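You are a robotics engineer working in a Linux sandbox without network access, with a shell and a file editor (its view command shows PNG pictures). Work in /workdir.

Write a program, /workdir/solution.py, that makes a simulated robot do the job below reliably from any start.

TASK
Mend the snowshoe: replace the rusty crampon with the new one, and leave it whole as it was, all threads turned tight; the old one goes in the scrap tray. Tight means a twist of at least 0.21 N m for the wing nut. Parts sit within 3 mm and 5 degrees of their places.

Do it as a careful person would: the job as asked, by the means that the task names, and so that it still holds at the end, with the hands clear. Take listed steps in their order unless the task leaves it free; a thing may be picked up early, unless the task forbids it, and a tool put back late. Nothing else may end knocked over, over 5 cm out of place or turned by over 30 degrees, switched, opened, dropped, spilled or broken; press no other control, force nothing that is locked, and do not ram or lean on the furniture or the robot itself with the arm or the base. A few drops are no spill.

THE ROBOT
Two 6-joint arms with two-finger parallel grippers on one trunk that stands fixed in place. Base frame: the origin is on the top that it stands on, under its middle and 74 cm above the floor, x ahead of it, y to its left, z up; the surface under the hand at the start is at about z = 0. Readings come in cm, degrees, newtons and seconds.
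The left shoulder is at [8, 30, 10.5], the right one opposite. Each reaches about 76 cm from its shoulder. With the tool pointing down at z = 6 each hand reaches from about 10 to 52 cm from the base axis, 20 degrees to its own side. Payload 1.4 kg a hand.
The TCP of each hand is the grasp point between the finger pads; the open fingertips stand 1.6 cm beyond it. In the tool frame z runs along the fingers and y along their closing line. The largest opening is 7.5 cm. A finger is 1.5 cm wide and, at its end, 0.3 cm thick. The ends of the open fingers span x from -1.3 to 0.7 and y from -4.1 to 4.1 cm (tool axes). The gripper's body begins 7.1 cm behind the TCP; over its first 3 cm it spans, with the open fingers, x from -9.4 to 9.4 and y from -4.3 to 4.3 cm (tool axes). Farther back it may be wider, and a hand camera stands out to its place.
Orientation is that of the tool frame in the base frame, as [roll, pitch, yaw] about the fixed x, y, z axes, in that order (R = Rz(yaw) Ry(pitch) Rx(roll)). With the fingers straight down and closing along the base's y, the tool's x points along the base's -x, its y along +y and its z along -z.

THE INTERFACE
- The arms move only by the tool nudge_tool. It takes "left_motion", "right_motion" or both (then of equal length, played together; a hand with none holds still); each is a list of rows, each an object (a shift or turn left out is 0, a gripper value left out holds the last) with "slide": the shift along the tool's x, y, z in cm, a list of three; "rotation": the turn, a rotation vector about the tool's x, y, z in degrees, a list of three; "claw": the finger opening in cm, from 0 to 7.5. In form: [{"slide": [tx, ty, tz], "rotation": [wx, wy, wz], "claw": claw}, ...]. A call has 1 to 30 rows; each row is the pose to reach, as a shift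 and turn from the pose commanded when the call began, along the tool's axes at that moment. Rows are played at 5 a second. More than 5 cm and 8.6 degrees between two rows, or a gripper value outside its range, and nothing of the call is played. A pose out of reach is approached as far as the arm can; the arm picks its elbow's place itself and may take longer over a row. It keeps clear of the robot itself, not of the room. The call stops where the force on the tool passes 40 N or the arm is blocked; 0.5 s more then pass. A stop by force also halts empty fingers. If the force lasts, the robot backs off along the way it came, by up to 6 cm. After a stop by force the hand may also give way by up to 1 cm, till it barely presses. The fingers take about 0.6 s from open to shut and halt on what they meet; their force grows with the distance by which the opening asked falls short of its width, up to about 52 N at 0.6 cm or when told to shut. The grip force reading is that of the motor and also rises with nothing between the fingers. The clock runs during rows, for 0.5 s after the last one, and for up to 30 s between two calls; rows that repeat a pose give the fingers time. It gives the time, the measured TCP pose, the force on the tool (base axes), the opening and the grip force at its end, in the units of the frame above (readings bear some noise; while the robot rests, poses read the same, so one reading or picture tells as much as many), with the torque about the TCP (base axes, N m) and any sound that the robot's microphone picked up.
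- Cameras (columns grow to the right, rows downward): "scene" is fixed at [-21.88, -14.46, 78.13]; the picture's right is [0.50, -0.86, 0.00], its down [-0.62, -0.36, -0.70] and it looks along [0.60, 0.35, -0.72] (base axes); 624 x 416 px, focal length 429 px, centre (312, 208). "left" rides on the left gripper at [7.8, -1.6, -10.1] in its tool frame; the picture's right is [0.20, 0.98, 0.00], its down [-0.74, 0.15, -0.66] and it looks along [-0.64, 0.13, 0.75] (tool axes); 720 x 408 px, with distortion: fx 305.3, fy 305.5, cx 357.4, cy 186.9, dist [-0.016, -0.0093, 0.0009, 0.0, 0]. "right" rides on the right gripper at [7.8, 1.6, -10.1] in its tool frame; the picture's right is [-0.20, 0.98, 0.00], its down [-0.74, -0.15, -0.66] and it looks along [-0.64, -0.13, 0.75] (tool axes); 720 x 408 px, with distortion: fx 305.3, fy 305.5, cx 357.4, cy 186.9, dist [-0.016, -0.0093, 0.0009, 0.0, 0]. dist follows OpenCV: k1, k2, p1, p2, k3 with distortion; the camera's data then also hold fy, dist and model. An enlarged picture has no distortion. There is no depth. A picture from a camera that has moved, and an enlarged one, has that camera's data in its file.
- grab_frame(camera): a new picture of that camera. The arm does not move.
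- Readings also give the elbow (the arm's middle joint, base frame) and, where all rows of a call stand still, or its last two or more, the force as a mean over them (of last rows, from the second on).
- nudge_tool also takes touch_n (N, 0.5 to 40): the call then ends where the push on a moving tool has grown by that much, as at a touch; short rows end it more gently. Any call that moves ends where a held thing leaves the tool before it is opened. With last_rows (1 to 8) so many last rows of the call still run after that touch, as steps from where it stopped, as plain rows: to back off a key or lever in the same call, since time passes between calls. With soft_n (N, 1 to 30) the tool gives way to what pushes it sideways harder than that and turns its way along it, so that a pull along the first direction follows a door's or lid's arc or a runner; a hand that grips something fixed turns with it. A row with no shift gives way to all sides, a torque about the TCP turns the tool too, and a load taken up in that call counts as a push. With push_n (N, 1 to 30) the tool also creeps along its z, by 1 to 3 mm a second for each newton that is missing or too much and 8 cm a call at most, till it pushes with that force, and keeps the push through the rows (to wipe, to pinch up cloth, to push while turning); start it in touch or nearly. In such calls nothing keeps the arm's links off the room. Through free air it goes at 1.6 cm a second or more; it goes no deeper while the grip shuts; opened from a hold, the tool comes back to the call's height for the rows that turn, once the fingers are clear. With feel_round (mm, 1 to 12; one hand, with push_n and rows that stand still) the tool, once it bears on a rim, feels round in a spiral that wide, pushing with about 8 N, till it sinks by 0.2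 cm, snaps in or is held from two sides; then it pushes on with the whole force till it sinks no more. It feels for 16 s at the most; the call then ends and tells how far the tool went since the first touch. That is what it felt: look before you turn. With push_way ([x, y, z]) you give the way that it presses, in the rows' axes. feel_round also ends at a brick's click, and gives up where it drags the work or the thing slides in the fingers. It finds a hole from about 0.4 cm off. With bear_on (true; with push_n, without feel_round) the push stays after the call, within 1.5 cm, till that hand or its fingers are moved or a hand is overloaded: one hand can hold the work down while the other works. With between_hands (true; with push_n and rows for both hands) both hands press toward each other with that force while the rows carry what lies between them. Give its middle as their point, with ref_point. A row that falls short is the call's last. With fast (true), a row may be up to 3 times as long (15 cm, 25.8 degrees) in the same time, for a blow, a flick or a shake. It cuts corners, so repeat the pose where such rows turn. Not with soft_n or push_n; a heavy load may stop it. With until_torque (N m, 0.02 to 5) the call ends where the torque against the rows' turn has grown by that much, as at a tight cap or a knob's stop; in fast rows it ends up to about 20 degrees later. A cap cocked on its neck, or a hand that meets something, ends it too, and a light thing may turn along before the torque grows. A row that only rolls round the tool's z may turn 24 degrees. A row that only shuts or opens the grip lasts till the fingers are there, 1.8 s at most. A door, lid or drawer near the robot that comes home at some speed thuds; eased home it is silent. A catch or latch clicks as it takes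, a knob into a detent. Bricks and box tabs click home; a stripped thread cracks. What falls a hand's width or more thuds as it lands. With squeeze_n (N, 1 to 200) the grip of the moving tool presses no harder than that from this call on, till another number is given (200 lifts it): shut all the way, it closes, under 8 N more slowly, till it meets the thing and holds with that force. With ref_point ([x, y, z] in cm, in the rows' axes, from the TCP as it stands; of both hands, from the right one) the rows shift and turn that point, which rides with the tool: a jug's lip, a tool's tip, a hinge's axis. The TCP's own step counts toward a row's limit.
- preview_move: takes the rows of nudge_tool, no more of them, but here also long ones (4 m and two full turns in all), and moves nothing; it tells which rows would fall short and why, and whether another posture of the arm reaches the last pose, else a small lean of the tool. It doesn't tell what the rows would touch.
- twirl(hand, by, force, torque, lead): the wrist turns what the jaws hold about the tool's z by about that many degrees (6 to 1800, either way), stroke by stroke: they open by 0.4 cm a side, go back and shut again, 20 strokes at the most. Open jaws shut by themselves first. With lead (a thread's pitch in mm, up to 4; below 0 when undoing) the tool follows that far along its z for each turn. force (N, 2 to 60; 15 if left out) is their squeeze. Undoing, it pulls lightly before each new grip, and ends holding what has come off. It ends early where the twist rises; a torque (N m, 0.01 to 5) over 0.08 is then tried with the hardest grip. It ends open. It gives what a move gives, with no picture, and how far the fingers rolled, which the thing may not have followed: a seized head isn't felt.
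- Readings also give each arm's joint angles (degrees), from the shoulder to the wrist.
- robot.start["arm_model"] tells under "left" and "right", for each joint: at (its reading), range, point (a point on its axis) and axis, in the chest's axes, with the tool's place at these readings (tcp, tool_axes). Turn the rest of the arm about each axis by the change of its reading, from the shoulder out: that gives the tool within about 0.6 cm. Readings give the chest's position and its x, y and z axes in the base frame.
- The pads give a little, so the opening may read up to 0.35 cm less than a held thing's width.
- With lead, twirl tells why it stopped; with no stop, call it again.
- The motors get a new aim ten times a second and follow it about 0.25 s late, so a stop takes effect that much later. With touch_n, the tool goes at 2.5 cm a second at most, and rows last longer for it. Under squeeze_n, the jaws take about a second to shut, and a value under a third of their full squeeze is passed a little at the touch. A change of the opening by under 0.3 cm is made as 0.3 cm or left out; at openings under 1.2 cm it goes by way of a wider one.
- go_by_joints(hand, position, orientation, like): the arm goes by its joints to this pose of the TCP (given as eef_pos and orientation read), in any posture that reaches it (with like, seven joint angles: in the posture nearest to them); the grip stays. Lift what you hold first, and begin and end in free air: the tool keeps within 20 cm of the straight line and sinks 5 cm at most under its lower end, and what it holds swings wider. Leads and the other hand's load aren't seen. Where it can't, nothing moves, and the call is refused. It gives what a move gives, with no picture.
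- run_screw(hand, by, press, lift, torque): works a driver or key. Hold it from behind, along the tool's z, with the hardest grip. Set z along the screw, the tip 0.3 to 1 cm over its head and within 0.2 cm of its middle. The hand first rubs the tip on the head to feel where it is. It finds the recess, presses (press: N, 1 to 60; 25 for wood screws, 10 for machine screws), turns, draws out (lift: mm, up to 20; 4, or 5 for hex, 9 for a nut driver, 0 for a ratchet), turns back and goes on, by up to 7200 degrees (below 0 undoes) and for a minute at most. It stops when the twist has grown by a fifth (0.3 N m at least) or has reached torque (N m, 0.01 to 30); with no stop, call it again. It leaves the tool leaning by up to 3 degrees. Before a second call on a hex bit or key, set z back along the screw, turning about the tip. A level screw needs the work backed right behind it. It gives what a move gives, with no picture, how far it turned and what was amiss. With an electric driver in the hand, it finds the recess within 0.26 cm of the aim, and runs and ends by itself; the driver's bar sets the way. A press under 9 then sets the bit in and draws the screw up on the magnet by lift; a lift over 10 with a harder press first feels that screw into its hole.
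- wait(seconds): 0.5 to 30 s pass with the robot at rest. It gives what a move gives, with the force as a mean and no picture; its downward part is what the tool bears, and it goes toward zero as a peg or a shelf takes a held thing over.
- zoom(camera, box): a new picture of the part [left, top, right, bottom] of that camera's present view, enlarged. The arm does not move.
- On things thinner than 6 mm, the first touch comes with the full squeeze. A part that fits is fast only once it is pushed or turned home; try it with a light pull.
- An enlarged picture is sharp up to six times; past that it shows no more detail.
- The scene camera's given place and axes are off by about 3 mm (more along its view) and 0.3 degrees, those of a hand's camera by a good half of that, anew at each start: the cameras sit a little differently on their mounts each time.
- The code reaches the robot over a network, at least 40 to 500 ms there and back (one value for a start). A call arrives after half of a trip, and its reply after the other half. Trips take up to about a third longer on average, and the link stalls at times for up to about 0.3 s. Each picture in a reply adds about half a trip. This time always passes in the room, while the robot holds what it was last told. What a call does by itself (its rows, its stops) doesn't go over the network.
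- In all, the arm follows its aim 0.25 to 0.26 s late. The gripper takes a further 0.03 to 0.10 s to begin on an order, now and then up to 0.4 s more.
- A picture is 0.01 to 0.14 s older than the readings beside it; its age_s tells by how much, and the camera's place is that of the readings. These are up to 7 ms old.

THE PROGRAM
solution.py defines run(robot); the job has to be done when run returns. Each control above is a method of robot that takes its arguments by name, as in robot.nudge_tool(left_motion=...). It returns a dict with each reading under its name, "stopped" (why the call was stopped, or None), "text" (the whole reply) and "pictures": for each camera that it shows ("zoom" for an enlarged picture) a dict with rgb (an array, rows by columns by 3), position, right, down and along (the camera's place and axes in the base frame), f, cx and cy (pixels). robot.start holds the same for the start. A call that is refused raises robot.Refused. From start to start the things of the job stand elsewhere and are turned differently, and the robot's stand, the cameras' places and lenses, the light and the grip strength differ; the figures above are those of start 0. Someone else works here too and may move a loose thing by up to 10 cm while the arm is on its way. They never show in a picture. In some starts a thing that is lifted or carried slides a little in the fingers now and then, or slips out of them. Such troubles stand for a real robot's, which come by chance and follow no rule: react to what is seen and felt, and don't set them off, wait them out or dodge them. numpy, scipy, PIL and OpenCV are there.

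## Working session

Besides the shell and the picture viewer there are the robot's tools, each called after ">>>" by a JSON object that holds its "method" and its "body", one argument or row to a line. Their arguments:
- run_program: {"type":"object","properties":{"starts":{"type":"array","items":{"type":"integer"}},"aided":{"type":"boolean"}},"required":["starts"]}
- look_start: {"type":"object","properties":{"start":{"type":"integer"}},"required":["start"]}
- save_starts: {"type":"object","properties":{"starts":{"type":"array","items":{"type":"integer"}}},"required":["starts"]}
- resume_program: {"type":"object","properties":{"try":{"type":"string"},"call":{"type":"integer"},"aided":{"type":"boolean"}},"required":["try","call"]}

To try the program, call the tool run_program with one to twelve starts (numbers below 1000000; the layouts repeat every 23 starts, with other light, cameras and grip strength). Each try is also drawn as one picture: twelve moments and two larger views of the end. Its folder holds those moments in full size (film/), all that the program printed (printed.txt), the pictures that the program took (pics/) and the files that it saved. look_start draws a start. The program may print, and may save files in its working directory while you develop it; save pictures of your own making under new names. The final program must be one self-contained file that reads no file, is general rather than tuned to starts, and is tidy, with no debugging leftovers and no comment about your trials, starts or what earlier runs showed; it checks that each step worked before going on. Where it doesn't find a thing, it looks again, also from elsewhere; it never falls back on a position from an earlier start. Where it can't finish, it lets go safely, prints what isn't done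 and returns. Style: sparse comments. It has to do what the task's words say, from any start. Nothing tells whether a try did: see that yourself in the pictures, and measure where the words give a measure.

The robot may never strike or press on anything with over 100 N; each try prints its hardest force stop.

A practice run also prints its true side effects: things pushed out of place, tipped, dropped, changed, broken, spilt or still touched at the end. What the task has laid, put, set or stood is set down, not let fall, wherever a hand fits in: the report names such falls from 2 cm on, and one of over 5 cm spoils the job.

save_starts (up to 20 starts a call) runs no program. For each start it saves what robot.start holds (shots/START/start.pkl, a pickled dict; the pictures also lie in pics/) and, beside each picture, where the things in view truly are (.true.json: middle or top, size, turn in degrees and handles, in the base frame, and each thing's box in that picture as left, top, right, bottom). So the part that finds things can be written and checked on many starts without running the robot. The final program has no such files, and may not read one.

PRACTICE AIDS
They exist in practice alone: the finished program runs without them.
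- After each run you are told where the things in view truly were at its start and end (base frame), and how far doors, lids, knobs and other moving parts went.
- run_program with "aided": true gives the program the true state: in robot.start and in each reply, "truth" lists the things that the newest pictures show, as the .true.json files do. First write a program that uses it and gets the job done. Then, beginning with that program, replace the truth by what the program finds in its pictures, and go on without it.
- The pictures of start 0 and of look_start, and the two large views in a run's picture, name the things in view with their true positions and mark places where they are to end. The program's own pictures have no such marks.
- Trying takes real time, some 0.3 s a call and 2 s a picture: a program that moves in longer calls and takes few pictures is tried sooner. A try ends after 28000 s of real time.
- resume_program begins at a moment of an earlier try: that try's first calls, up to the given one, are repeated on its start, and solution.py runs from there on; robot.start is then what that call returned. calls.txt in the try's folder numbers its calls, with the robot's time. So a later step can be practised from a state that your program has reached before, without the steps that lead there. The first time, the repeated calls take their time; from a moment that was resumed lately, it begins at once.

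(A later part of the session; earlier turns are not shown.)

```bash
cd /workdir && cat src/g_job.py
```

```text
# ---------------------------------------------------------------- the job

NUT_SEAT = CRAMPON_THICK + BAR_THICK
NUT_PITCH = 0.1
NUT_FREE = 1.36
TIGHT = 0.3
KNOB_TOP = 2.55
CARRY_Z = 4.0
CLEAR_Z = 6.0
SWING = 110
LOOKOUT = pose((20, 0, 21), turn((0, -25, 0))) @ hand_pose((0, 0, 0), 0)
LOOKOUTS = (75, 30, -15, -60)

Grip = namedtuple('Grip', 'width opening z headings slide')
CRAMPON_GRIP = Grip(5.4, 6.5, 0.33 + FINGERTIP, (0, 180), 2.5)
BAR_GRIP = Grip(1.58, 3.4, 1.0 + FINGERTIP, (90, 270, 0, 180), 0)
NUT_GRIP = Grip(3.0, 3.9, 1.32 + FINGERTIP, (90, 270), 0)


class Lost(Unfinished):
    """A part is not where it was thought to be."""

    def __init__(self, part, how='is not where it was'):
        super().__init__(f'the {part.name} {how}')
        self.part = part


class Part:
    """A loose thing. place is its pose in the room, or in the tool's frame while an arm holds it."""

    def __init__(self, name, pattern, size, grip=None):
        self.name, self.pattern, self.body, self.size, self.grip = name, pattern, pattern.body, np.array(size), grip
        self.place = self.arm = None

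    def holds(self, pitches=(0,), shifts=(0,)):
        """The poses of a hand that grips the part, in the part's frame."""
        return [hand_pose((shift, 0, self.grip.z), heading) @ nudge((0, 0, 0, 0, pitch, 0))
                for shift, pitch, heading in grid(shifts, pitches, self.grip.headings)]

    def underside(self, place):
        return apply(place, grid((-0.5, 0.5), (-0.5, 0.5), [0]) * self.size)

    def balls(self, place):
        radius = min(self.size[1:]) / 2 + 0.2
        points = grid(*[np.linspace(radius - half, half - radius, int(half / radius) + 1) if half > radius else [0]
                        for half in self.size[:2] / 2], [radius - 0.2])
        return np.c_[apply(place, points), np.full(len(points), radius)]


class Job:
    def __init__(self, robot):
        self.robot = robot
        self.arms = self.left, self.right = Arm(robot, 'left'), Arm(robot, 'right')
        self.snowshoe = Part('snowshoe', SHOE_PATTERN, (44, 14.7, 0))
        self.old = Part('rusty crampon', OLD_PATTERN, (10.8, 5.4, 2.1), CRAMPON_GRIP)
        self.new = Part('new crampon', NEW_PATTERN, (10.8, 5.4, 2.1), CRAMPON_GRIP)
        self.bar = Part('clamp bar', BAR_PATTERN, (9.2, 2.1, 2.25), BAR_GRIP)
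        self.nuts = [Part('wing nut', NUT_PATTERN, (3.0, 1.73, 2.48), NUT_GRIP) for _ in STUDS]
        self.tray = Part('scrap tray', TRAY_PATTERN, (16, 12, 3.2))
        self.leaflet = Part('leaflet', LEAFLET_PATTERN, (42, 19.3, 26.5))
        self.parts = [self.old, self.new, self.bar, *self.nuts, self.tray, self.leaflet]
        self.seated, self.missing, self.creep = [], [], None

    @property
    def shoe(self):
        return self.snowshoe.place

    def on_shoe(self, x, y, z, yaw=0.0):
        return self.shoe @ flat(x, y, z, yaw)

    def height(self, frame):
        return frame[2, 3] - PLATE_Z

    def held(self, arm):
        return next((part for part in self.parts if part.arm is arm), None)

    def standing(self, without=()):
        return [(part.body, part.place) for part in self.parts
                if part.place is not None and not part.arm and part not in (*without, *self.missing)]

    def shoe_parts(self, frame):
        return [] if frame is None else [(SHOE, frame)] + [(STUD, frame @ pose((x, 0, 0))) for x in STUDS]

    # -------- seeing

    def scenery(self, arm, view, without=(), shoe=True):
        """What may hide a thing from a hand's camera."""
        things = fingers(arm.gap, view.tool) + self.standing(without) + self.shoe_parts(self.shoe if shoe else None)
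        return things + [(part.body, view.tool @ part.place) for part in self.parts
                         if part.arm is arm and part not in without]

    def look(self, eye, box=None):
        """A picture by an arm's camera or, with no arm, by the fixed one, which knows what the arms hide in it."""
        view = eye.look(box) if eye else take_view(self.robot, 'scene', box)
        view.arms = [(MAST, pose())] + [(part.body, part.arm.tool @ part.place) for part in self.parts if part.arm]
        for arm in self.arms:
            view.arms += fingers(arm.gap, arm.tool) if arm is eye else arm.shape()
        return view

    def spot(self, eye, part, z, things):
        """Tells whether a camera finds a part by its colour and confirms it by its edges, and notes its place."""
        view = self.look(eye)
        for guess, score in spots([view], part.pattern, z, things):
            if score > 0.4:
                close = self.look(eye, box_around(view, apply(guess, part.pattern.outside), 2.5 if eye else 1.3))
                slack = [2, 2, 2, 3, 3, 6] if eye else [1, 1, 0.3, 0.4, 0.4, 6]
                seen = fit_lying(close, part.body, guess, things + close.arms, 2.0, slack)
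                if seen.share > 0.62:
                    middle = seen.frame[:3, 3] if eye else close.on_level(close.project(seen.frame[:3, 3]), z)
                    part.place = flat(*middle[:2], z, yaw_of(seen.frame))
                    return True
        return False

    def find(self, part, z=0.0):
        """Searches with the fixed camera and with the hands' cameras from one lookout after another."""
        things = [] if part is self.snowshoe else self.shoe_parts(self.shoe) + self.standing([part])
        lookouts = [(arm, way * bearing) for arm, way in zip(self.arms, (-1, 1)) for bearing in LOOKOUTS]
        for arm, bearing in [(self.left, None), *lookouts]:
            if bearing is not None:
                lookout = flat(*arm.points[0, :2], 0, bearing) @ LOOKOUT
                if self.room(arm, lookout) < 2:
                    continue
                self.travel(arm, lookout)
            found = self.spot(None, part, z, things) or self.spot(arm, part, z, things)
            if arm is self.right:
                self.rest(arm)
            if found:
                return
        raise Unfinished(f'the {part.name} is not found')

    def register(self, arm, rough=False):
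        """Takes a picture and sets the arm's estimate right by the snowshoe in it."""
        view = arm.look(CLOSE_BOX)
        parts = self.shoe_parts(pose()) + [(part.body, inv(self.shoe) @ part.place) for part in self.seated]
        others = self.scenery(arm, view, self.seated, shoe=False)
        seen = None if rough else fit(view, parts, self.shoe, [0.3, 0.3, 0.3, 1, 1, 1], others, reaches=(12, 6, 3))
        if rough or seen.share < 0.7:
            pivot = pose(view.on_level(view.size / 2, PLATE_Z), view.frame[:3, :3])
            steps = grid(span(2.4, 0.15), span(2.4, 0.15), [0], [0], [0], span(3, 3))
            about = [(body, inv(pivot) @ self.shoe @ place) for body, place in parts]
            guess = catch(view, about, pivot, steps, 5, others) @ inv(pivot) @ self.shoe
            seen = fit(view, parts, guess, [1, 1, 1, 4, 4, 4], others, reaches=(18, 12, 8, 5, 3))
        view.registered = seen.share > 0.65
        if view.registered:
            arm.learn(view, self.shoe, seen)
        return view

    def see_standing(self, part, reach=0.3, angle=12):
        """Refines the pose of a part that stands on the snowshoe."""
        view = self.register(self.left)
        others = self.scenery(self.left, view, [part])
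        steps = grid(span(reach, 0.1), span(reach, 0.1), [0], [0], [0], span(angle, 4))
        guess = catch(view, [(part.body, pose())], part.place, steps, 2.5, others)
        seen = fit(view, [(part.body, pose())], guess, [0.3, 0.3, 0.03, 0.3, 0.3, 8], others, reaches=(6, 4, 3))
        if seen.share < 0.6:
            raise Lost(part)
        part.place = seen.frame if tilt_of(part.place) > 3 else levelled(seen.frame, part.place[2, 3])

    def see_on_table(self, arm, part, wide=False):
        """Refines the pose of a part on the table, and the arm's estimate by that it lies level."""
        view = self.look(arm, WIDE_BOX if wide else CLOSE_BOX)
        guess, z = part.place, part.place[2, 3]
        others = self.shoe_parts(self.shoe) + self.standing([part])
        if wide:
            guess = spots([view], part.pattern, z, others, area_around(guess), 1)[0][0]
            guess = flat(*guess[:3, 3], yaw_of(part.place) + wrap(yaw_of(guess) - yaw_of(part.place), 180))
        slack = np.r_[1, 1, 0.25 + arm.doubt()[2], [0.4 + arm.doubt()[3:5].max()] * 2, 8]
        seen = fit_lying(view, part.body, guess, others + view.arms, 1.2, slack)
        if seen.share < 0.6:
            raise Lost(part)
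        from_tool, free = inv(view.tool) @ seen.frame, np.diag([30.0, 30, 0, 0, 0, 30]) ** 2
        arm.learn(view, levelled(seen.frame, z), seen._replace(spread=seen.spread + free))
        part.place = levelled(arm.tool @ from_tool, z)
        return view

    def see_on_stud(self, view, nut, x, wide=False):
        """Measures how high a nut sits on its stud and how it is turned."""
        others, alone, fits = self.scenery(self.left, view, [nut]), [(NUT, pose())], []
        steps = grid([0], [0], span(0.6 if wide else 0.15, 0.05), [0], [0], span(24, 3))
        for yaw in range(0, 180 if wide else 1, 45):
            guess = self.on_shoe(x, 0, self.height(nut.place), yaw_of(inv(self.shoe) @ nut.place) + yaw)
            guess = catch(view, alone, guess, steps, 2, others)
            fits.append(fit(view, alone, guess, [0.03, 0.03, 0.3, 0.5, 0.5, 10], others, reaches=(6, 4, 3)))
        return best(*fits)

    def see_in_hand(self, view, part):
        """Refines how a part sits in the fingers. Tells whether it was seen there."""
        others, about = self.scenery(part.arm, view, [part]), [(part.body, part.place)]
        seen = fit(view, about, view.tool, [0.1, 0.05, 0.06, 0.7, 2, 1], others, reaches=(6, 4, 3))
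        if seen.share < 0.7:
            steps = grid(span(0.6, 0.1), [0], span(0.6, 0.1), [0], span(15, 3), [0])
            guess = catch(view, about, view.tool, steps, 2.5, others)
            wider = fit(view, about, guess, [0.3, 0.05, 0.3, 1, 5, 2], others, reaches=(8, 5, 3, 3))
            seen = best(seen, wider)
        if seen.share > 0.5:
            part.place = inv(view.tool) @ seen.frame @ part.place
        return seen.share > 0.5

    # -------- moving

    def obstacles(self, arm, without=()):
        """A function that tells the room around sets of balls."""
        things = self.shoe_parts(self.shoe) + self.standing(without) + [(MAST, pose())]
        things += [(CRADLE, self.shoe)] * (self.shoe is not None)
        things += [(BASE, flat(*each.points[0, :2], 0)) for each in self.arms]
        other = self.right if arm is self.left else self.left
        others = other.balls(other.joints, finger_balls(other.gap))

        def room(balls):
            apart = np.linalg.norm(balls[..., None, :3] - others[:, :3], axis=-1) - balls[..., None, 3] - others[:, 3]
            above = (balls[..., 2] - balls[..., 3]).min(-1) + 2.5
            return np.min([clearance(balls, things), apart.min((-2, -1)), above], axis=0)
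        return room

    def room(self, arm, hand, *touched):
        """The room around an arm with its hand at a pose, far below 0 if that is out of reach.

        The fingers count only if the things that they may touch are named.
        """
        joints = arm.posture(hand)
        extra = [finger_balls(touched[0].grip.opening)] if touched else []
        return -99 if joints is None else self.obstacles(arm, touched)(arm.balls(joints, *extra))

    def travel(self, arm, target, claw=None):
        """Goes through free air to a pose, leaning as much as the reach needs."""
        goal, part = arm.posture(arm.leaned(target)), self.held(arm)
        if goal is None:
            raise Unfinished(f'a place is out of reach of the {arm.side} arm')
        extra = [finger_balls(max(arm.gap, claw or 0))] + ([part.balls(part.place)] if part else [])
        path, room = arm.route(goal, self.obstacles(arm), extra)
        if room < -0.5:
            raise Unfinished(f'the {arm.side} arm has no clear way')
        lead = difference(arm.command, arm.chain(arm.joints)[0])
        commands = [shifted(arm.chain(joints)[0], lead * share) for joints, share in zip(path, np.linspace(1, 0, len(path)))]
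        stopped = arm.send(commands[1:] or commands, claw, fast=True)
        self.check_hold(arm)
        if stopped:
            raise Unfinished(f'the {arm.side} arm was stopped on its way: {stopped}')

    def rest(self, arm):
        outward = 1 if arm is self.left else -1
        place = apply(flat(*arm.points[0, :2], 0, 45 * outward), (24, 0, 15))
        self.travel(arm, hand_pose(place, -15 * outward))

    def lift(self, arm, rise, claw=None, wobble=0.0):
        if rise > 0:
            poses = [arm.leaned(step) for step in line(arm.goal, raised(arm.goal, rise), 0.25 if wobble else 1)]
            arm.play(wobbled(poses, wobble), claw)
            self.check_hold(arm)

    def check_hold(self, arm):
        part = self.held(arm)
        if part and arm.gap < part.grip.width - 0.7:
            part.place, part.arm = arm.tool @ part.place, None
            raise Lost(part, 'left the fingers')

    def shut(self, arm, part):
        arm.grip(0, squeeze_n=60)
        for _ in range(2):
            if arm.reply[arm.side + '_gripper_force'] < 15:
                arm.grip(0)
        if abs(arm.gap - part.grip.width + 0.12) > 0.3:
            arm.grip(part.grip.opening)
            raise Lost(part, 'was not between the fingers')
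        held = inv(arm.tool) @ part.place
        held[1, 3] = 0
        part.place, part.arm = held, arm
        if part in self.seated:
            self.seated.remove(part)

    def release(self, part, place):
        arm, part.place, part.arm = part.arm, place, None
        arm.grip(part.grip.width + 0.9)

    def lower_onto(self, arm, part, hold):
        hand = part.place @ hold
        arm.play(wobbled(line(arm.goal, hand, 0.25) + [hand] * 6, 1.5))
        self.shut(arm, part)

    # -------- on the snowshoe

    def shoe_holds(self, arm, holds, *places):
        """Those of the holds with which an arm can handle a part at these places on the snowshoe."""
        return [hold for hold in holds if all(self.room(arm, arm.leaned(raised(place @ hold, rise), lean)) > 1
                                              for place in places for rise, lean in ((0, 0), (2.5, 5)))]

    def take_from_shoe(self, part, hold):
        """Grips a part that lies on the snowshoe and lifts it clear."""
        arm = self.left
        rise = part.size[2] + FINGERTIP + 0.6 - part.grip.z
        hover = max(rise, KNOB_TOP + FINGERTIP + 0.4 - self.height(part.place @ hold))
        self.travel(arm, raised(part.place @ hold, hover + 0.5), part.grip.opening)
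        for height in (hover, rise):
            arm.settle(raised(part.place @ hold, height), within=0.2)
            self.see_standing(part)
        self.lower_onto(arm, part, hold)
        self.see_in_hand(self.register(arm), part)
        self.lift_clear(part)

    def find_on_shoe(self, part):
< truncated lines 303-316 >
...me
                return True
        return False

    def lift_clear(self, part):
        """Draws a held part up off the studs, and on until it is seen to be above all on the snowshoe."""
        arm = part.arm
        self.lift(arm, STUD_TOP + 0.7 - self.height(arm.goal @ part.place), wobble=1.0)
        for _ in range(4):
            self.lift(arm, CARRY_Z + 0.5 + PLATE_Z - part.underside(arm.tool @ part.place)[:, 2].min())
            self.see_in_hand(self.register(arm), part)
            if part.underside(arm.tool @ part.place)[:, 2].min() > PLATE_Z + CARRY_Z - 0.6:
                return
        raise Unfinished(f'the {part.name} does not come clear of the snowshoe')

    def line_up(self, part, target, within):
        """Brings a held part to a pose over the snowshoe, by sight. Returns the last view."""
        arm = part.arm
        for _ in range(4):
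            arm.settle(target @ inv(part.place), within=max(within, 0.07))
            self.check_hold(arm)
            view = self.register(arm)
            self.see_in_hand(view, part)
            miss = difference(view.tool @ part.place, target)
            if norm(miss[:2]) + np.radians(abs(miss[5])) * part.size[0] / 3 < within and norm(miss[3:5]) < 1.5:
                break
        return view

    def carry_over(self, part, target):
        arm = part.arm
        if distance(arm.tool, target) > 25 or self.height(arm.tool) < 0:
            self.travel(arm, levelled(target, PLATE_Z + CARRY_Z + 1.5) @ inv(part.place))
            if not self.register(arm, arm is self.right).registered:
                raise Lost(self.snowshoe)
        self.travel(arm, levelled(target, PLATE_Z + CARRY_Z) @ inv(part.place))

    def park(self, part, spot):
        """Sets a held part down on the deck."""
        arm = part.arm
        self.carry_over(part, spot)
        self.line_up(part, raised(spot, 1.6), 0.3)
        down = raised(spot, -0.1) @ inv(part.place)
        arm.play(wobbled(line(arm.goal, down, 0.25) + [down] * 4, 1.0))
        self.check_hold(arm)
        self.release(part, levelled(arm.tool @ part.place, spot[2, 3]))
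        self.lift(arm, KNOB_TOP + FINGERTIP + 0.8 - self.height(arm.tool))
        self.see_standing(part)

    def thread_on(self, part, seat):
        """Lowers a held part over the studs down to its seat, and lets go."""
        arm = part.arm
        above = levelled(seat, PLATE_Z + STUD_TOP + 0.3)
        self.carry_over(part, seat)
        for _ in range(6):
            if not self.line_up(part, above, 0.06).registered:
                raise Lost(self.snowshoe)
            entered = raised(above, -0.3 - min(0.7, STUD_TOP - self.height(seat))) @ inv(part.place)
            arm.play(wobbled(line(arm.goal, entered, 0.07) + [entered] * 6, 1.0, fade=False) + [entered])
            self.check_hold(arm)
            view = self.register(arm)
            self.see_in_hand(view, part)
            now = view.tool @ part.place
            if self.height(now) < STUD_TOP - 0.35 and tilt_of(now) < 4:
                break
            self.lift(arm, 1.2)
        else:
            raise Unfinished(f'the {part.name} does not go over the studs')
        home = raised(seat, -0.12) @ inv(part.place)
        arm.play(wobbled(line(arm.goal, home, 0.12) + [home] * 8, 1.0))
        self.release(part, seat)
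        self.lift(arm, max(KNOB_TOP, self.height(seat) + part.size[2]) + FINGERTIP + 0.5 - self.height(arm.tool))

    def check_seat(self, arm, part, seat):
        view = self.register(arm)
        seen = fit(view, [(part.body, pose())], seat, [0.3, 0.3, 0.3, 3, 3, 3], self.scenery(arm, view, [part]))
        miss = difference(seen.frame, seat)
        if seen.share < 0.6 or norm(miss[:3]) > 0.22 or norm(miss[3:]) > 3:
            raise Lost(part, 'does not lie in its seat')
        part.place = levelled(seen.frame, seat[2, 3])
        self.seated.append(part)

    # -------- on the table

    def takers(self, part, place, options, least=1.5):
        """Those options of arm and hold that have room at a place on the table, roomy and plain ones first."""
        rated = []
        for arm, hold in options:
            room = self.room(arm, place @ hold, part)
            if room > least and self.room(arm, arm.leaned(raised(place @ hold, 5), 9), part) > least:
                rated.append((abs(hold[0, 3]) / 5 - tilt_of(hold) / 20 - min(room, 2.2) + (arm is self.right), arm, hold))
        return [option[1:] for option in sorted(rated, key=lambda option: option[0])]

    def take_from_table(self, arm, part, hold):
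        """Grips a part on the table and lifts it. Returns False if it proves to lie otherwise than planned for."""
        planned = part.place
        self.travel(arm, raised(part.place @ hold, 7), part.grip.opening)
        self.see_on_table(arm, part, wide=True)
        for height in (3.5, 2.2):
            change = difference(part.place, planned)
            if norm(change[:3]) > 4 or abs(change[5]) > 20 or self.room(arm, part.place @ hold, part) < 0:
                return False
            arm.settle(raised(part.place @ hold, height), within=0.2)
            self.see_on_table(arm, part)
        self.lower_onto(arm, part, hold)
        self.see_in_hand(arm.look(CLOSE_BOX), part)
        self.lift(arm, 3)
        return True

    def set_down(self, part, hand, floor):
        """Lowers a held part with the hand toward a pose until it lies on the floor given, and lets go."""
        arm = part.arm
        low = floor - part.underside(hand @ part.place)[:, 2].min()
        arm.settle(raised(hand, low + 3.5), within=0.3)
        self.check_hold(arm)
        down = raised(hand, floor - (hand @ part.place)[2, 3] - 0.3)
        down = raised(down, max(0, low - 1.5 - down[2, 3] + hand[2, 3]))
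        arm.play(wobbled(line(arm.goal, down, 0.3) + [down] * 4, 1.0))
        arm.command = arm.read
        self.release(part, levelled(arm.tool @ part.place, floor))
        self.lift(arm, 5)

    def free_spots(self, part, near):
        """Free places for a part on the table, roomy and near ones first."""
        places = [flat(x, y, 0, yaw) for x, y, yaw in grid(range(8, 35, 2), range(-22, 25, 2), range(0, 360, 20))]
        rooms = self.obstacles(self.left, [part])(np.array([part.balls(raised(place, 2.5)) for place in places]))
        costs = [distance(place, near) + abs(wrap(yaw_of(place) - yaw_of(near))) / 15 - 4 * min(room, 5)
                 for place, room in zip(places, rooms)]
        return [places[k] for k in np.argsort(costs) if rooms[k] > 2]

    def lay_on_table(self, part, spot):
        arm = part.arm
        self.travel(arm, raised(spot, 4) @ inv(part.place))
        self.see_in_hand(arm.look(CLOSE_BOX), part)
        self.set_down(part, spot @ inv(part.place), 0)

    def relay(self, part, mounters):
        """Lays a part where one of the mounters can take it."""
        options = [(arm, hold) for arm in self.arms for hold in part.holds(span(24, 12), span(part.grip.slide, 2.5))]
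        free = self.free_spots(part, part.place)
        slips = grid((-0.7, 0.7), (-0.7, 0.7), [0], [0], [0], (-5, 5))
        for arm, hold in self.takers(part, part.place, options, 0.4)[:6]:
            for spot in free:
                if (all(self.takers(part, spot @ nudge(slip), mounters) for slip in slips)
                        and self.takers(part, spot, [(arm, hold)])):
                    if self.take_from_table(arm, part, hold):
                        self.lay_on_table(part, spot)
                        self.see_on_table(arm, part, wide=True)
                    self.rest(arm)
                    return
        raise Unfinished(f'the {part.name} is out of reach')

    def fetch(self, part, seat):
        """Takes a part from the table with an arm and a hold that suit its seat."""
        mounters = [(arm, hold) for arm in self.arms for hold in self.shoe_holds(arm, part.holds(span(12, 12)), seat)]
        for _ in range(5):
            takers = self.takers(part, part.place, mounters)
            if not takers:
                self.relay(part, mounters)
            elif self.take_from_table(takers[0][0], part, takers[0][1]):
                return
            else:
                self.rest(takers[0][0])
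        raise Unfinished(f'the {part.name} cannot be taken')

    def over_tray(self, part):
        """The hand's pose that lays a held part in the tray with the least lean and enough room."""
        arm, options = part.arm, []
        for x, side, yaw, rise in grid(span(1.5, 1.5), (0, 180), span(24, 12), (0, 1, 2)):
            hand = arm.leaned(self.tray.place @ flat(x, 0, TRAY_FLOOR + rise, side + yaw) @ inv(part.place))
            if np.abs(part.underside(inv(self.tray.place) @ hand @ part.place)[:, 0]).max() < 7:
                drop = rise + np.ptp(part.underside(hand @ part.place)[:, 2]) / 2
                room = min(self.room(arm, hand), self.room(arm, hand, part, self.tray),
                           self.room(arm, arm.leaned(raised(hand, 6))))
                options.append((drop + 2 * max(2 - room, 0) + abs(yaw) / 30 + abs(x) / 5, rise, hand))
        cost, rise, hand = min(options, key=lambda option: option[0])
        if cost > 12:
            raise Unfinished('the scrap tray is out of reach')
        return hand, TRAY_FLOOR + rise

    def see_tray(self, arm, hand):
        """Measures the tray from far enough behind a pose in it to see its near end. Returns how far it was off."""
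        expected = self.tray.place
        self.travel(arm, shifted(hand, turn((0, 0, heading_of(hand))) @ (-7, 0, 9)))
        self.see_on_table(arm, self.tray, wide=True)
        return distance(self.tray.place, expected)

    def scrap(self, part):
        """Lays a held part in the tray, and makes sure that the tray is still around it."""
        arm = part.arm
        for _ in range(4):
            if self.see_tray(arm, self.over_tray(part)[0]) < 1:
                break
        self.see_in_hand(arm.look(CLOSE_BOX), part)
        hand, floor = self.over_tray(part)
        self.travel(arm, raised(hand, 6))
        self.set_down(part, hand, floor)
        part.place = levelled(part.place, TRAY_FLOOR)
        self.see_tray(arm, hand)

    # -------- wing nuts

    def stroke_start(self, nut, way):
        """The hand's pose on the wings from which it can turn the farthest, and how far that is."""
        ahead = self.left.bearing(nut.place)
        start = (way * (yaw_of(nut.place) + 90 - ahead) + SWING) % 180 - SWING
        return hand_pose(nut.place[:3, 3] + (0, 0, nut.grip.z), ahead + way * start), SWING - 10 - start

    def over_nut(self, nut, x, way):
        """Swings the open fingers round to a nut's wings and measures the nut."""
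        arm = self.left
        for attempt in range(4):
            hand, _ = self.stroke_start(nut, way)
            hover = raised(hand, max(KNOB_TOP + FINGERTIP + 0.6 - self.height(hand), 0))
            if distance(arm.tool, hover) > 2.5:
                self.travel(arm, raised(hover, CLEAR_Z - self.height(hover)), 5.0)
            start = raised(arm.goal, max(hover[2, 3] - arm.goal[2, 3], 0))
            angle = wrap(heading_of(hover) - arm.bearing(hover)) - wrap(heading_of(start) - arm.bearing(hover))
            swing = [shifted(hover, (0, 0, 0, 0, 0, -a)) for a in np.linspace(angle, 0, int(abs(angle) / 20) + 2)]
            arm.play([start] + swing, [nut.grip.opening] + [5.0] * len(swing), fast=True)
            before = arm.tool
            seen = self.see_on_stud(self.register(arm), nut, x, attempt > 0)
            if self.creep is not None:
                self.creep = np.clip(self.creep + 0.6 * difference(arm.tool, before)[:2], -0.4, 0.4)
            if seen.share > 0.68:
                nut.place = self.on_shoe(x, 0, self.height(seen.frame), yaw_of(inv(self.shoe) @ seen.frame))
                if abs(difference(self.stroke_start(nut, way)[0], arm.tool)[5]) < 25:
                    return
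        raise Lost(nut, 'is not seen on its stud')

    def grip_nut(self, nut, x, way):
        """Takes a nut by its wings. Returns how far the hand can turn it."""
        arm = self.left
        self.over_nut(nut, x, way)
        hand, angle = self.stroke_start(nut, way)
        if norm(difference(arm.tool, hand)[:2]) > 0.25:
            arm.settle(pose((*hand[:2, 3], arm.goal[2, 3]), hand[:3, :3]), within=0.15)
        arm.play([pose((*hand[:2, 3], arm.goal[2, 3]), hand[:3, :3]), raised(hand, 0.1)], nut.grip.opening)
        self.shut(arm, nut)
        return angle

    def twist(self, x, angle, step, press=0.0, **options):
        """Turns the hand about a stud, leaning against the creep that earlier strokes gave the snowshoe."""
        arm, axis = self.left, self.on_shoe(x, 0, 0)
        start = inv(axis) @ arm.tool
        self.creep = np.zeros(2) if self.creep is None else self.creep
        return arm.play([shifted(axis @ flat(0, 0, a / 360 * NUT_PITCH - press, a) @ start, self.creep * abs(a) / 180)
                         for a in np.linspace(0, angle, int(np.ceil(abs(angle) / step)) + 1)[1:]], **options)

    def leave_nut(self, nut, x, height):
        self.release(nut, self.on_shoe(x, 0, height, yaw_of(inv(self.shoe) @ self.left.tool @ nut.place)))

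    def unscrew(self, nut, x):
        """Turns a nut off its stud and lifts it clear."""
        arm, self.creep = self.left, None
        for _ in range(30):
            angle = self.grip_nut(nut, x, 1)
            height = self.height(arm.tool @ nut.place) + angle / 360 * NUT_PITCH
            self.twist(x, angle, 15, fast=True)
            if height > NUT_FREE - 0.07 and arm.gap > nut.grip.width - 0.5:
                low = arm.tool
                arm.play(wobbled(line(arm.goal, raised(low, 0.9), 0.15), 1.0))
                seen = self.see_in_hand(self.register(arm), nut)
                if seen and self.height(arm.tool @ nut.place) > NUT_FREE + 0.25:
                    self.lift_clear(nut)
                    return
                arm.go(raised(low, -0.2), step=0.4)
            self.leave_nut(nut, x, min(height, NUT_FREE))
        raise Unfinished('a wing nut does not come off')

    def tighten(self, nut, x):
        """Turns a nut down its stud until it twice in a row resists with the full twist."""
        arm, stops, self.creep = self.left, 0, None
        for _ in range(30):
            angle = self.grip_nut(nut, x, -1)
            height, before = self.height(arm.tool @ nut.place), arm.joints[5]
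            stopped = self.twist(x, -angle, 7.5, 0.25 * (height > NUT_FREE - 0.15), until_torque=TIGHT)
            turned = abs(arm.joints[5] - before)
            height = max(height - turned / 360 * NUT_PITCH, NUT_SEAT)
            self.leave_nut(nut, x, height)
            stops = stops + 1 if stopped and height < NUT_SEAT + 0.3 else 0
            if stops >= 2 and turned < 20:
                self.lift(arm, CLEAR_Z - self.height(arm.tool))
                return
        raise Unfinished('a wing nut does not turn tight')
```

```bash
cd /workdir && sed -n 298,320p src/g_job.py; cat src/e_arm.py; cat dbg.py
```

```text
        self.lower_onto(arm, part, hold)
        self.see_in_hand(self.register(arm), part)
        self.lift_clear(part)

    def find_on_shoe(self, part):
        """Searches the snowshoe around a part's last place, from several sides. Tells whether it was found."""
        arm, alone, last = self.left, [(part.body, pose())], part.place
        steps = grid(span(5, 0.25), span(5, 0.25), [0], [0], [0], [0])
        x = np.clip(apply(inv(self.shoe), last[:3, 3])[0], -18, 4)
        for swing in (0, 60, -60):
            self.travel(arm, hand_pose(self.on_shoe(x, 0, 7)[:3, 3], arm.bearing(last) + swing), 7)
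            view = self.register(arm)
            others, fits = self.scenery(arm, view, [part]), []
            for z, yaw in grid((DECK_Z, NUT_SEAT), range(0, 360 if part is self.new else 180, 15)):
                guess = catch(view, alone, levelled(last, PLATE_Z + z) @ flat(0, 0, 0, yaw), steps, 3, others)
                if all(distance(guess, place) > 1.5 for body, place in self.standing([part]) if body is part.body):
                    fits.append(fit(view, alone, guess, [0.5, 0.5, 0.7, 4, 4, 8], others, reaches=(10, 6, 4, 3)))
            if fits and best(*fits).share > 0.7:
                part.place = best(*fits).frame
                return True
        return False

    def lift_clear(self, part):


# ---------------------------------------------------------------- arms

JOINTS = [0, 1, 3, 4, 5, 6]
JOINT_MARGINS = np.array([5, 5, 12, 3.5, 5, 6])
FINGERTIP = 1.43
CLOSE_BOX = [130, 0, 590, 260]
WIDE_BOX = [40, 0, 680, 362]
# Spread of the unseen errors: joint zeros, finger place, base shift and yaw, shoulder and elbow sag.
ERROR_SPREAD = np.array([2.0] * 6 + [0.15] * 3 + [0.7, 0.7, 0.3, 0.7] + [1.0] * 2)
ERROR_DRIFT = np.array([0.04, 0.02, 0.02, 0.04, 0.04, 0.06] + [0.002] * 3 + [0.04, 0.04, 0.03, 0.04] + [0.0] * 2)
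FINGER_BALLS = np.vstack([np.linspace(a, b, count) for a, b, count in (
    ((0, 0.1, 1.0, 0.5), (0.2, 0.3, -1.1, 0.45), 3), ((-1.2, 0.2, 0, 0.45), (-6, 0.8, -5.4, 0.5), 6),
    ((0.2, 0.7, -2.2, 0.45), (0.1, 2.1, -5.4, 0.5), 3), ((-1.5, 0.5, -2.2, 0.5), (-3, 1.4, -5.4, 0.6), 3),
    ((-8.6, 0.7, -6.7, 0.9), (0, 1.8, -6.7, 0.9), 5))])
HAND_BALLS = np.array([(x, s * y, z, r) for s in (-1, 1) for x, y, z, r in (
    (-4, 2, -9.5, 3.0), (-7.5, 2.5, -8.7, 2.0), (-0.5, 2.7, -8.5, 1.6), (3.5, 0.8, -12, 1.8), (8.3, 1.2, -10.8, 2.1))])


class Unfinished(Exception):
    """A step could not be done."""


def hand_pose(position, heading):
    """Fingers down, the camera looking toward heading."""
    return pose(position, turn((0, 0, heading)) @ np.diag([-1.0, 1, -1]))


def heading_of(tool):
    return np.degrees(np.arctan2(-tool[1, 0], -tool[0, 0]))


def wobbled(poses, angle, fade=True):
    """The poses leaning round in a cone about their origins, which shakes off the joints' friction."""
    sizes = np.linspace(angle, 0 if fade else angle, len(poses))
    phases = np.arange(len(poses)) * np.pi / 3
    return [shifted(frame, size * np.array([0, 0, 0, np.cos(phase), np.sin(phase), np.cos(phase + 0.8)]))
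            for frame, size, phase in zip(poses, sizes, phases)]


def finger_balls(gap):
    finger = FINGER_BALLS + (0, gap / 2, 0, 0)
    return np.vstack([finger, finger * (1, -1, 1, 1)])


class Arm:
    """One arm, moved in true coordinates through a running estimate of its motors' errors."""

    def __init__(self, robot, side):
        self.robot, self.side, self.reply = robot, side, robot.start
        model = robot.start['arm_model'][side]
        chest = np.array(robot.start['chest position'], float)
        self.zero = np.array(model['at'])[JOINTS]
        self.limits = np.array(model['range'])[JOINTS]
        self.axes = unit(np.array(model['axis'])[JOINTS])
        self.points = np.array(model['point'])[JOINTS] + chest
        self.rest = pose(model['tcp'] + chest, Rotation.from_matrix(np.transpose(model['tool_axes'])).as_matrix())
        self.error, self.spread = np.zeros(len(ERROR_SPREAD)), np.diag(ERROR_SPREAD ** 2)
        self.command = self.read
        view = View(robot.start['pictures'][side])
        view.frame = inv(self.read) @ view.frame
        offset = fit(view, fingers(self.gap), pose(), [0.2] * 3 + [0.1] * 3, reaches=(10, 6, 3, 3)).frame
        self.mount = inv(offset) @ view.frame

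    @property
    def read(self):
        angles = self.reply[self.side + '_orientation']
        return pose(self.reply[self.side + '_eef_pos'], Rotation.from_euler('xyz', angles, degrees=True).as_matrix())

    @property
    def joints(self):
        return np.array(self.reply[self.side + '_joint angles'])[JOINTS]

    @property
    def gap(self):
        return self.reply[self.side + '_finger_gap']

    @property
    def tool(self):
        return shifted(self.read, self.offset(self.joints))

    @property
    def goal(self):
        return shifted(self.command, self.offset(self.joints))

    def bearing(self, frame):
        x, y = frame[:2, 3] - self.points[0, :2]
        return np.degrees(np.arctan2(y, x))

    def chain(self, joints):
        """The tool's pose, its slopes by each joint, and a point on each joint's axis."""
        frame, axes, points = np.eye(4), [], []
        for axis, point, axes_turn in zip(self.axes, self.points, turn(self.axes * (joints - self.zero)[:, None])):
            axes.append(frame[:3, :3] @ axis)
            points.append(apply(frame, point))
            frame = frame @ pose(point - axes_turn @ point, axes_turn)
        frame, axes, points = frame @ self.rest, np.array(axes), np.array(points)
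        return frame, np.vstack([np.radians(np.cross(axes, frame[:3, 3] - points)).T, axes.T]), points

    def solve(self, target, joints=None):
        """Joint angles that reach the pose, or None."""
        if joints is None:
            swing, roll = self.bearing(target), wrap(heading_of(target) - self.bearing(target))
            joints = np.array([swing * self.axes[0, 2], 25, 73, 82, 90, roll * self.axes[5, 2]])
        for _ in range(15):
            frame, slopes, _ = self.chain(joints)
            miss = difference(target, frame)
            if np.abs(miss).max() < 0.03:
                return joints
            step = np.linalg.solve(slopes.T @ slopes + 1e-4 * np.eye(6), slopes.T @ miss)
            joints = joints + step * min(1, 30 / np.abs(step).max())
        return None

    def posture(self, target):
        """Joint angles well within their ranges that truly reach the pose, or None."""
        joints = self.solve(target) if norm(apply(target, (0, 0, -20)) - self.points[1]) < 60 else None
        if joints is not None:
            joints = self.solve(shifted(target, -self.offset(joints)), joints)
        if joints is not None and np.all(np.abs(joints - self.limits.mean(1))
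                                         < np.ptp(self.limits, axis=1) / 2 - JOINT_MARGINS):
            return joints
        return None

    def leaned(self, target, most=40):
        """The pose with the fingertips leaning outward just enough to be reached."""
        axis = turn((0, 0, self.bearing(target)))[:, 1]
        for lean in (0, 2, 5, 9, 14, 20, 26, 33, 40):
            trial = shifted(target, (0, 0, 0, *-lean * axis))
            if lean <= most and self.posture(trial) is not None:
                return trial
        return target

    def balls(self, joints, *extra):
        """Balls that cover the arm up to its fingers, and what else is given in the tool's frame."""
        frame, slopes, points = self.chain(joints)
        frame = shifted(frame, self.error_terms(frame, slopes, points) @ self.error)
        links = np.vstack([np.linspace(a, b, 5) for a, b in zip(points[1:4], points[[2, 3, 5]])])[2:]
        hand = np.vstack([HAND_BALLS, *extra])
        return np.vstack([np.c_[links, np.full(len(links), 4.5)], np.c_[apply(frame, hand[:, :3]), hand[:, 3]]])

    def shape(self):
        """Solids that cover the arm as it stands."""
        frame, points = self.tool, self.chain(self.joints)[2]
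        links = make_block(points[0, 0] + (-4, 4), points[0, 1] + (-10.5, 10.5), (0, 0.5))
        for a, b in zip([points[0] * (1, 1, 0), *points[1:4]], [points[0] + (0, 0, 7), *points[[2, 3, 5]]]):
            links.rod([(a - 3 * unit(b - a), 4.7), (b + 3 * unit(b - a), 4.7)], ANY, 8, False)
        return [(links, pose()), (HAND, frame), *fingers(self.gap, frame)]

    @staticmethod
    def error_terms(frame, slopes, points):
        terms = np.zeros((6, len(ERROR_SPREAD)))
        terms[:, :6], terms[:3, 6:9], terms[:3, 9:12] = slopes, frame[:3, :3], np.eye(3)
        terms[:, 12] = *np.radians(np.cross((0, 0, 1), frame[:3, 3] - (30, 12, 0))), 0, 0, 1
        terms[:, 13:] = slopes[:, 1:3] * np.linalg.norm((points[4] - points[1:3])[:, :2], axis=1) / 30
        return terms

    def offset(self, joints):
        """How far the tool truly lies from where the motors read it."""
        return self.error_terms(*self.chain(joints)) @ self.error

    def doubt(self):
        """The spread of the tool's true pose, along and about the base's axes."""
        terms = self.error_terms(*self.chain(self.joints))
        return np.sqrt(np.diag(terms @ self.spread @ terms.T))

    def learn(self, view, known, seen):
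        """Takes in that a thing seen at one pose is known to stand at another, and corrects the view."""
        terms = self.error_terms(*self.chain(self.joints))
        tool = known @ inv(seen.frame) @ view.tool
        lever = np.kron(np.eye(2), known[:3, :3])
        lever[:3, 3:] = np.radians(np.cross(known[:3, :3].T, tool[:3, 3] - known[:3, 3])).T
        noise = lever @ seen.spread @ lever.T + np.diag(np.repeat([0.02, 0.06], 3) ** 2)
        news = difference(tool, self.tool)
        self.spread += np.diag(ERROR_DRIFT ** 2)
        self.spread[9:13, 9:13] += np.diag(np.square([*news[:3], news[5]]))
        gain = self.spread @ terms.T @ np.linalg.inv(terms @ self.spread @ terms.T + noise)
        self.error += gain @ news
        self.spread -= gain @ terms @ self.spread
        view.tool, view.frame = self.tool, self.tool @ self.mount

    def look(self, box):
        view = take_view(self.robot, self.side, box)
        view.tool, view.frame = self.tool, self.tool @ self.mount
        return view

    def send(self, commands, claws=None, **options):
        """Plays poses as the motors read them. Returns why it stopped early."""
        last, steps = self.command, []
        for command, claw in zip(commands, claws if isinstance(claws, list) else [claws] * len(commands)):
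            steps += [(part, claw) for part in line(last, command, 4.8, 24 if options.get('fast') else 8.4)]
            last = command
        for first in range(0, len(steps), 30):
            rows = []
            for command, claw in steps[first:first + 30]:
                step = inv(self.command) @ command
                rows.append({'slide': step[:3, 3].tolist(), 'rotation': turn_vector(step).tolist()})
                if claw is not None:
                    rows[-1]['claw'] = float(claw)
            self.reply = self.robot.nudge_tool(**{self.side + '_motion': rows}, **options)
            lag = difference(self.read, command)
            short = 'out of reach' in self.reply['text'] or norm(lag[:3]) > 2.5 or norm(lag[3:]) > 15
            stopped = self.reply['stopped'] or ('it fell short' if short else None)
            self.command = self.read if stopped else command
            if stopped:
                return stopped
        return None

    def play(self, poses, claws=None, **options):
        """Runs through true poses, with one opening or one for each pose."""
        joints, commands = self.joints, []
        for target in poses:
            solved = self.solve(shifted(target, -self.offset(joints)), joints)
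            joints = joints if solved is None else solved
            commands.append(shifted(target, -self.offset(joints)))
        return self.send(commands, claws, **options)

    def go(self, target, claw=None, step=2.0, **options):
        return self.play(line(self.goal, target, step), claw, **options)

    def settle(self, target, claw=None, within=0.1):
        target = self.leaned(target, 14)
        for _ in range(3):
            stopped = self.play(line(self.goal, target) + wobbled([target] * 19, 2.0), claw)
            self.command = self.read
            if stopped or distance(self.tool, target) < within:
                break
        return stopped

    def grip(self, claw, **options):
        return self.send([self.command], claw, **options)

    def route(self, goal, obstacles, extra):
        """The joint path to a posture that keeps best clear of the obstacles, and the least room on it."""
        def rate(*stops):
            legs = [np.linspace(a, b, int(np.ceil(np.abs((b - a) / (4, 4, 5, 6, 6, 16)).max())) + 1)[1:]
                    for a, b in zip(stops, stops[1:])]
            path = np.vstack([stops[0], *legs])
            room = obstacles(np.array([self.balls(joints, *extra) for joints in path]))
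            wanted = np.minimum(np.minimum(room[0] + 0.5 * np.arange(len(path)),
                                           room[-1] + 0.5 * np.arange(len(path))[::-1]), 3.0)
            return np.sum(np.maximum(wanted - room, 0) ** 2), path, (room - np.minimum(wanted, 0)).min()

        start = self.joints
        best = rate(start, goal)
        draws = np.random.default_rng(0)
        for attempt in range(150):
            if best[0] < 0.5 + 0.02 * attempt:
                break
            bends = [start + (goal - start) * share for share in draws.uniform(0, 0.5, 2) + (0, 0.5)]
            change = draws.normal(0, 1, 6) * (8, 12, 10, 0, 0, 0) * (1 + attempt / 60) + (0, -10, -5, 0, 0, 0)
            change[3] = -change[1] - change[2]
            low, high = self.limits.T + np.outer((1, -1), JOINT_MARGINS)
            trial = rate(start, *np.clip(bends + change, low, high), goal)
            if trial[0] + 0.02 * len(trial[1]) < best[0] + 0.02 * len(best[1]):
                best = trial
        return best[1:]


import pickle, time, functools
np.set_printoptions(precision=2,suppress=True,linewidth=190)
LOG=open('log.txt','w',buffering=1)
def log(*a): print(*a,file=LOG)
def short(a):
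    r=a.reply; h=a.side
    return f"t={r.get('clock')} F={r[h+'_contact_force']} T={r[h+'_ft_torque']} gap={r[h+'_finger_gap']} g={r[h+'_gripper_force']} roll={r[h+'_joint angles'][6]}"
def extra(r):
    return [l for l in r['text'].split('\n') if not l.startswith(('left_','right_','chest','clock','stops so far','left joints','right joints','stopped in'))]
def p6(T): return np.r_[T[:3,3],turn_vector(T)]
def true_shoe(robot):
    o=[t for t in robot.start['truth'] if t['name']=='snowshoe'][0]
    return flat(*o['centre'][:2],7.8,o['yaw'])@pose((5.42,0,0))
LAST=[0]; CALLS=[0]; COUNT=[0,0]; DEPTH=[0]; VIEWS=[]
def watch(J):
    def out(*a): log(f'{CALLS[0]:4d}'+' '*DEPTH[0],*a)
    def rel(T): return T if J.shoe is None else inv(J.shoe)@T
    def wrapm(obj,name,after=None,quiet=False):
        f=getattr(obj,name)
        def g(*a,**k):
            if not quiet: out(name,*[x.name for x in a if isinstance(x,Part)],*[x.side for x in a if isinstance(x,Arm) and x.side=='right'],*[round(x,2) for x in a if isinstance(x,(int,float))])
            DEPTH[0]+=1
            try: r=f(*a,**k)
            except Unfinished as e:
                out('!!',name,repr(e)); raise
            finally: DEPTH[0]-=1
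            if after: after(r,*a,**k)
            return r
        setattr(obj,name,g)
    class Counter:
        def __init__(s,r): s.r=r
        def __getattr__(s,n):
            f=getattr(s.r,n)
            if n in('start','Refused'): return f
            def g(**k): CALLS[0]+=1; return f(**k)
            return g
    J.robot=Counter(J.robot)
    for A in (J.left,J.right):
        A.robot=J.robot
        def sent(r,c,*a,A=A,**k):
            T=rel(A.tool); out('.',A.side[0],len(c),'at',T[:3,3],round(heading_of(T)),'lag',difference(A.tool,A.goal),short(A),r or '',extra(A.reply) or '')
        wrapm(A,'send',sent,True)
        def learn(v,known,seen,f=A.learn,A=A):
            d=difference(known@inv(seen.frame)@v.tool,v.tool); f(v,known,seen); out('learn',round(seen.share,2),d,'left',difference(A.tool,v.tool)[:3])
        A.learn=learn
        wrapm(A,'route',lambda r,*a:out('route',len(r[0]),round(r[1],1)),True)
    def take_view_(robot,camera,box=None,f=take_view):
        v=f(robot,camera,box); COUNT[box is None]+=1; v.index=(camera if box is None else 'zoom',CALLS[0]); VIEWS[:]=[(CALLS[0],camera,v)]; return v
    globals()['take_view']=take_view_
    def keep(v,arm):
        pickle.dump(dict(call=CALLS[0],index=COUNT[0]-1,frame=v.frame,tool=v.tool,gap=arm.gap,shoe=J.shoe,parts=[(p.name,p.place,p.arm and p.arm.side) for p in J.parts]),STATES); STATES.flush()
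    STATES=open('states.pkl','wb')
    wrapm(J,'register',lambda v,arm,*a,**k:(v.registered or out('!! not registered'),keep(v,arm)),True)
    wrapm(J,'see_standing',lambda r,p,*a,**k:out('standing',p6(rel(p.place))),True)
    wrapm(J,'see_on_table',lambda r,arm,p,*a,**k:(out('on table',p.name,p6(p.place)),keep(VIEWS[-1][2],arm)),True)
    wrapm(J,'see_on_stud',lambda r,*a,**k:out('on stud',round(r.share,2),p6(rel(r.frame))),True)
    wrapm(J,'check_seat',lambda r,a,p,*b,**k:out('seat',p.name,p6(rel(p.place))),True)
    wrapm(J,'find',lambda r,p,*a,**k:out('found',p.name,p6(p.place)),True)
    wrapm(J,'find_on_shoe',lambda r,p,*a,**k:out('found on shoe',r,p.name,p6(rel(p.place))),True)
    wrapm(J,'look',lambda v,eye,*a,**k:eye and a and keep(v,eye),True)
    g=globals()
    def spots_(*a,f=spots,**k):
        r=f(*a,**k); out('spots',[(p6(F)[[0,1,5]].round(1).tolist(),round(s,2)) for F,s in r[:2]]); return r
    def fit_lying_(*a,f=fit_lying,**k):
        r=f(*a,**k); out('lying',round(r.share,2),p6(r.frame)); return r
    def fit_(*a,f=fit,**k):
        r=f(*a,**k); LAST[0]=r.share; return r
    g['fit']=fit_
    g['spots'],g['fit_lying']=spots_,fit_lying_
    wrapm(J,'see_in_hand',lambda r,v,p,**k:(out('in hand',round(LAST[0],2),p6(p.place@hand_pose((0,0,p.grip.z),round(heading_of(inv(p.place))/90)*90)),'->',p6(rel(v.tool@p.place))),keep(v,p.arm)),True)
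    for n in dir(J):
        if n in 'travel rest shut release lift take_from_shoe take_from_table line_up park thread_on unscrew tighten twist scrap relay fetch locate set_down survey remove_nut remove_bar remove_crampon mount mount_nut overlook lift_clear see_tray clear_hand lay_on_table'.split(): wrapm(J,n)
def truly(robot,name):
    o=[t for t in robot.start['truth'] if t['name']==name and t['yaw']!=45]
    return flat(*o[0]['centre'][:2],0,o[0]['yaw']) if o else None

class Mender(Mender):
    def __init__(self,robot):
        super().__init__(robot); watch(self)
```

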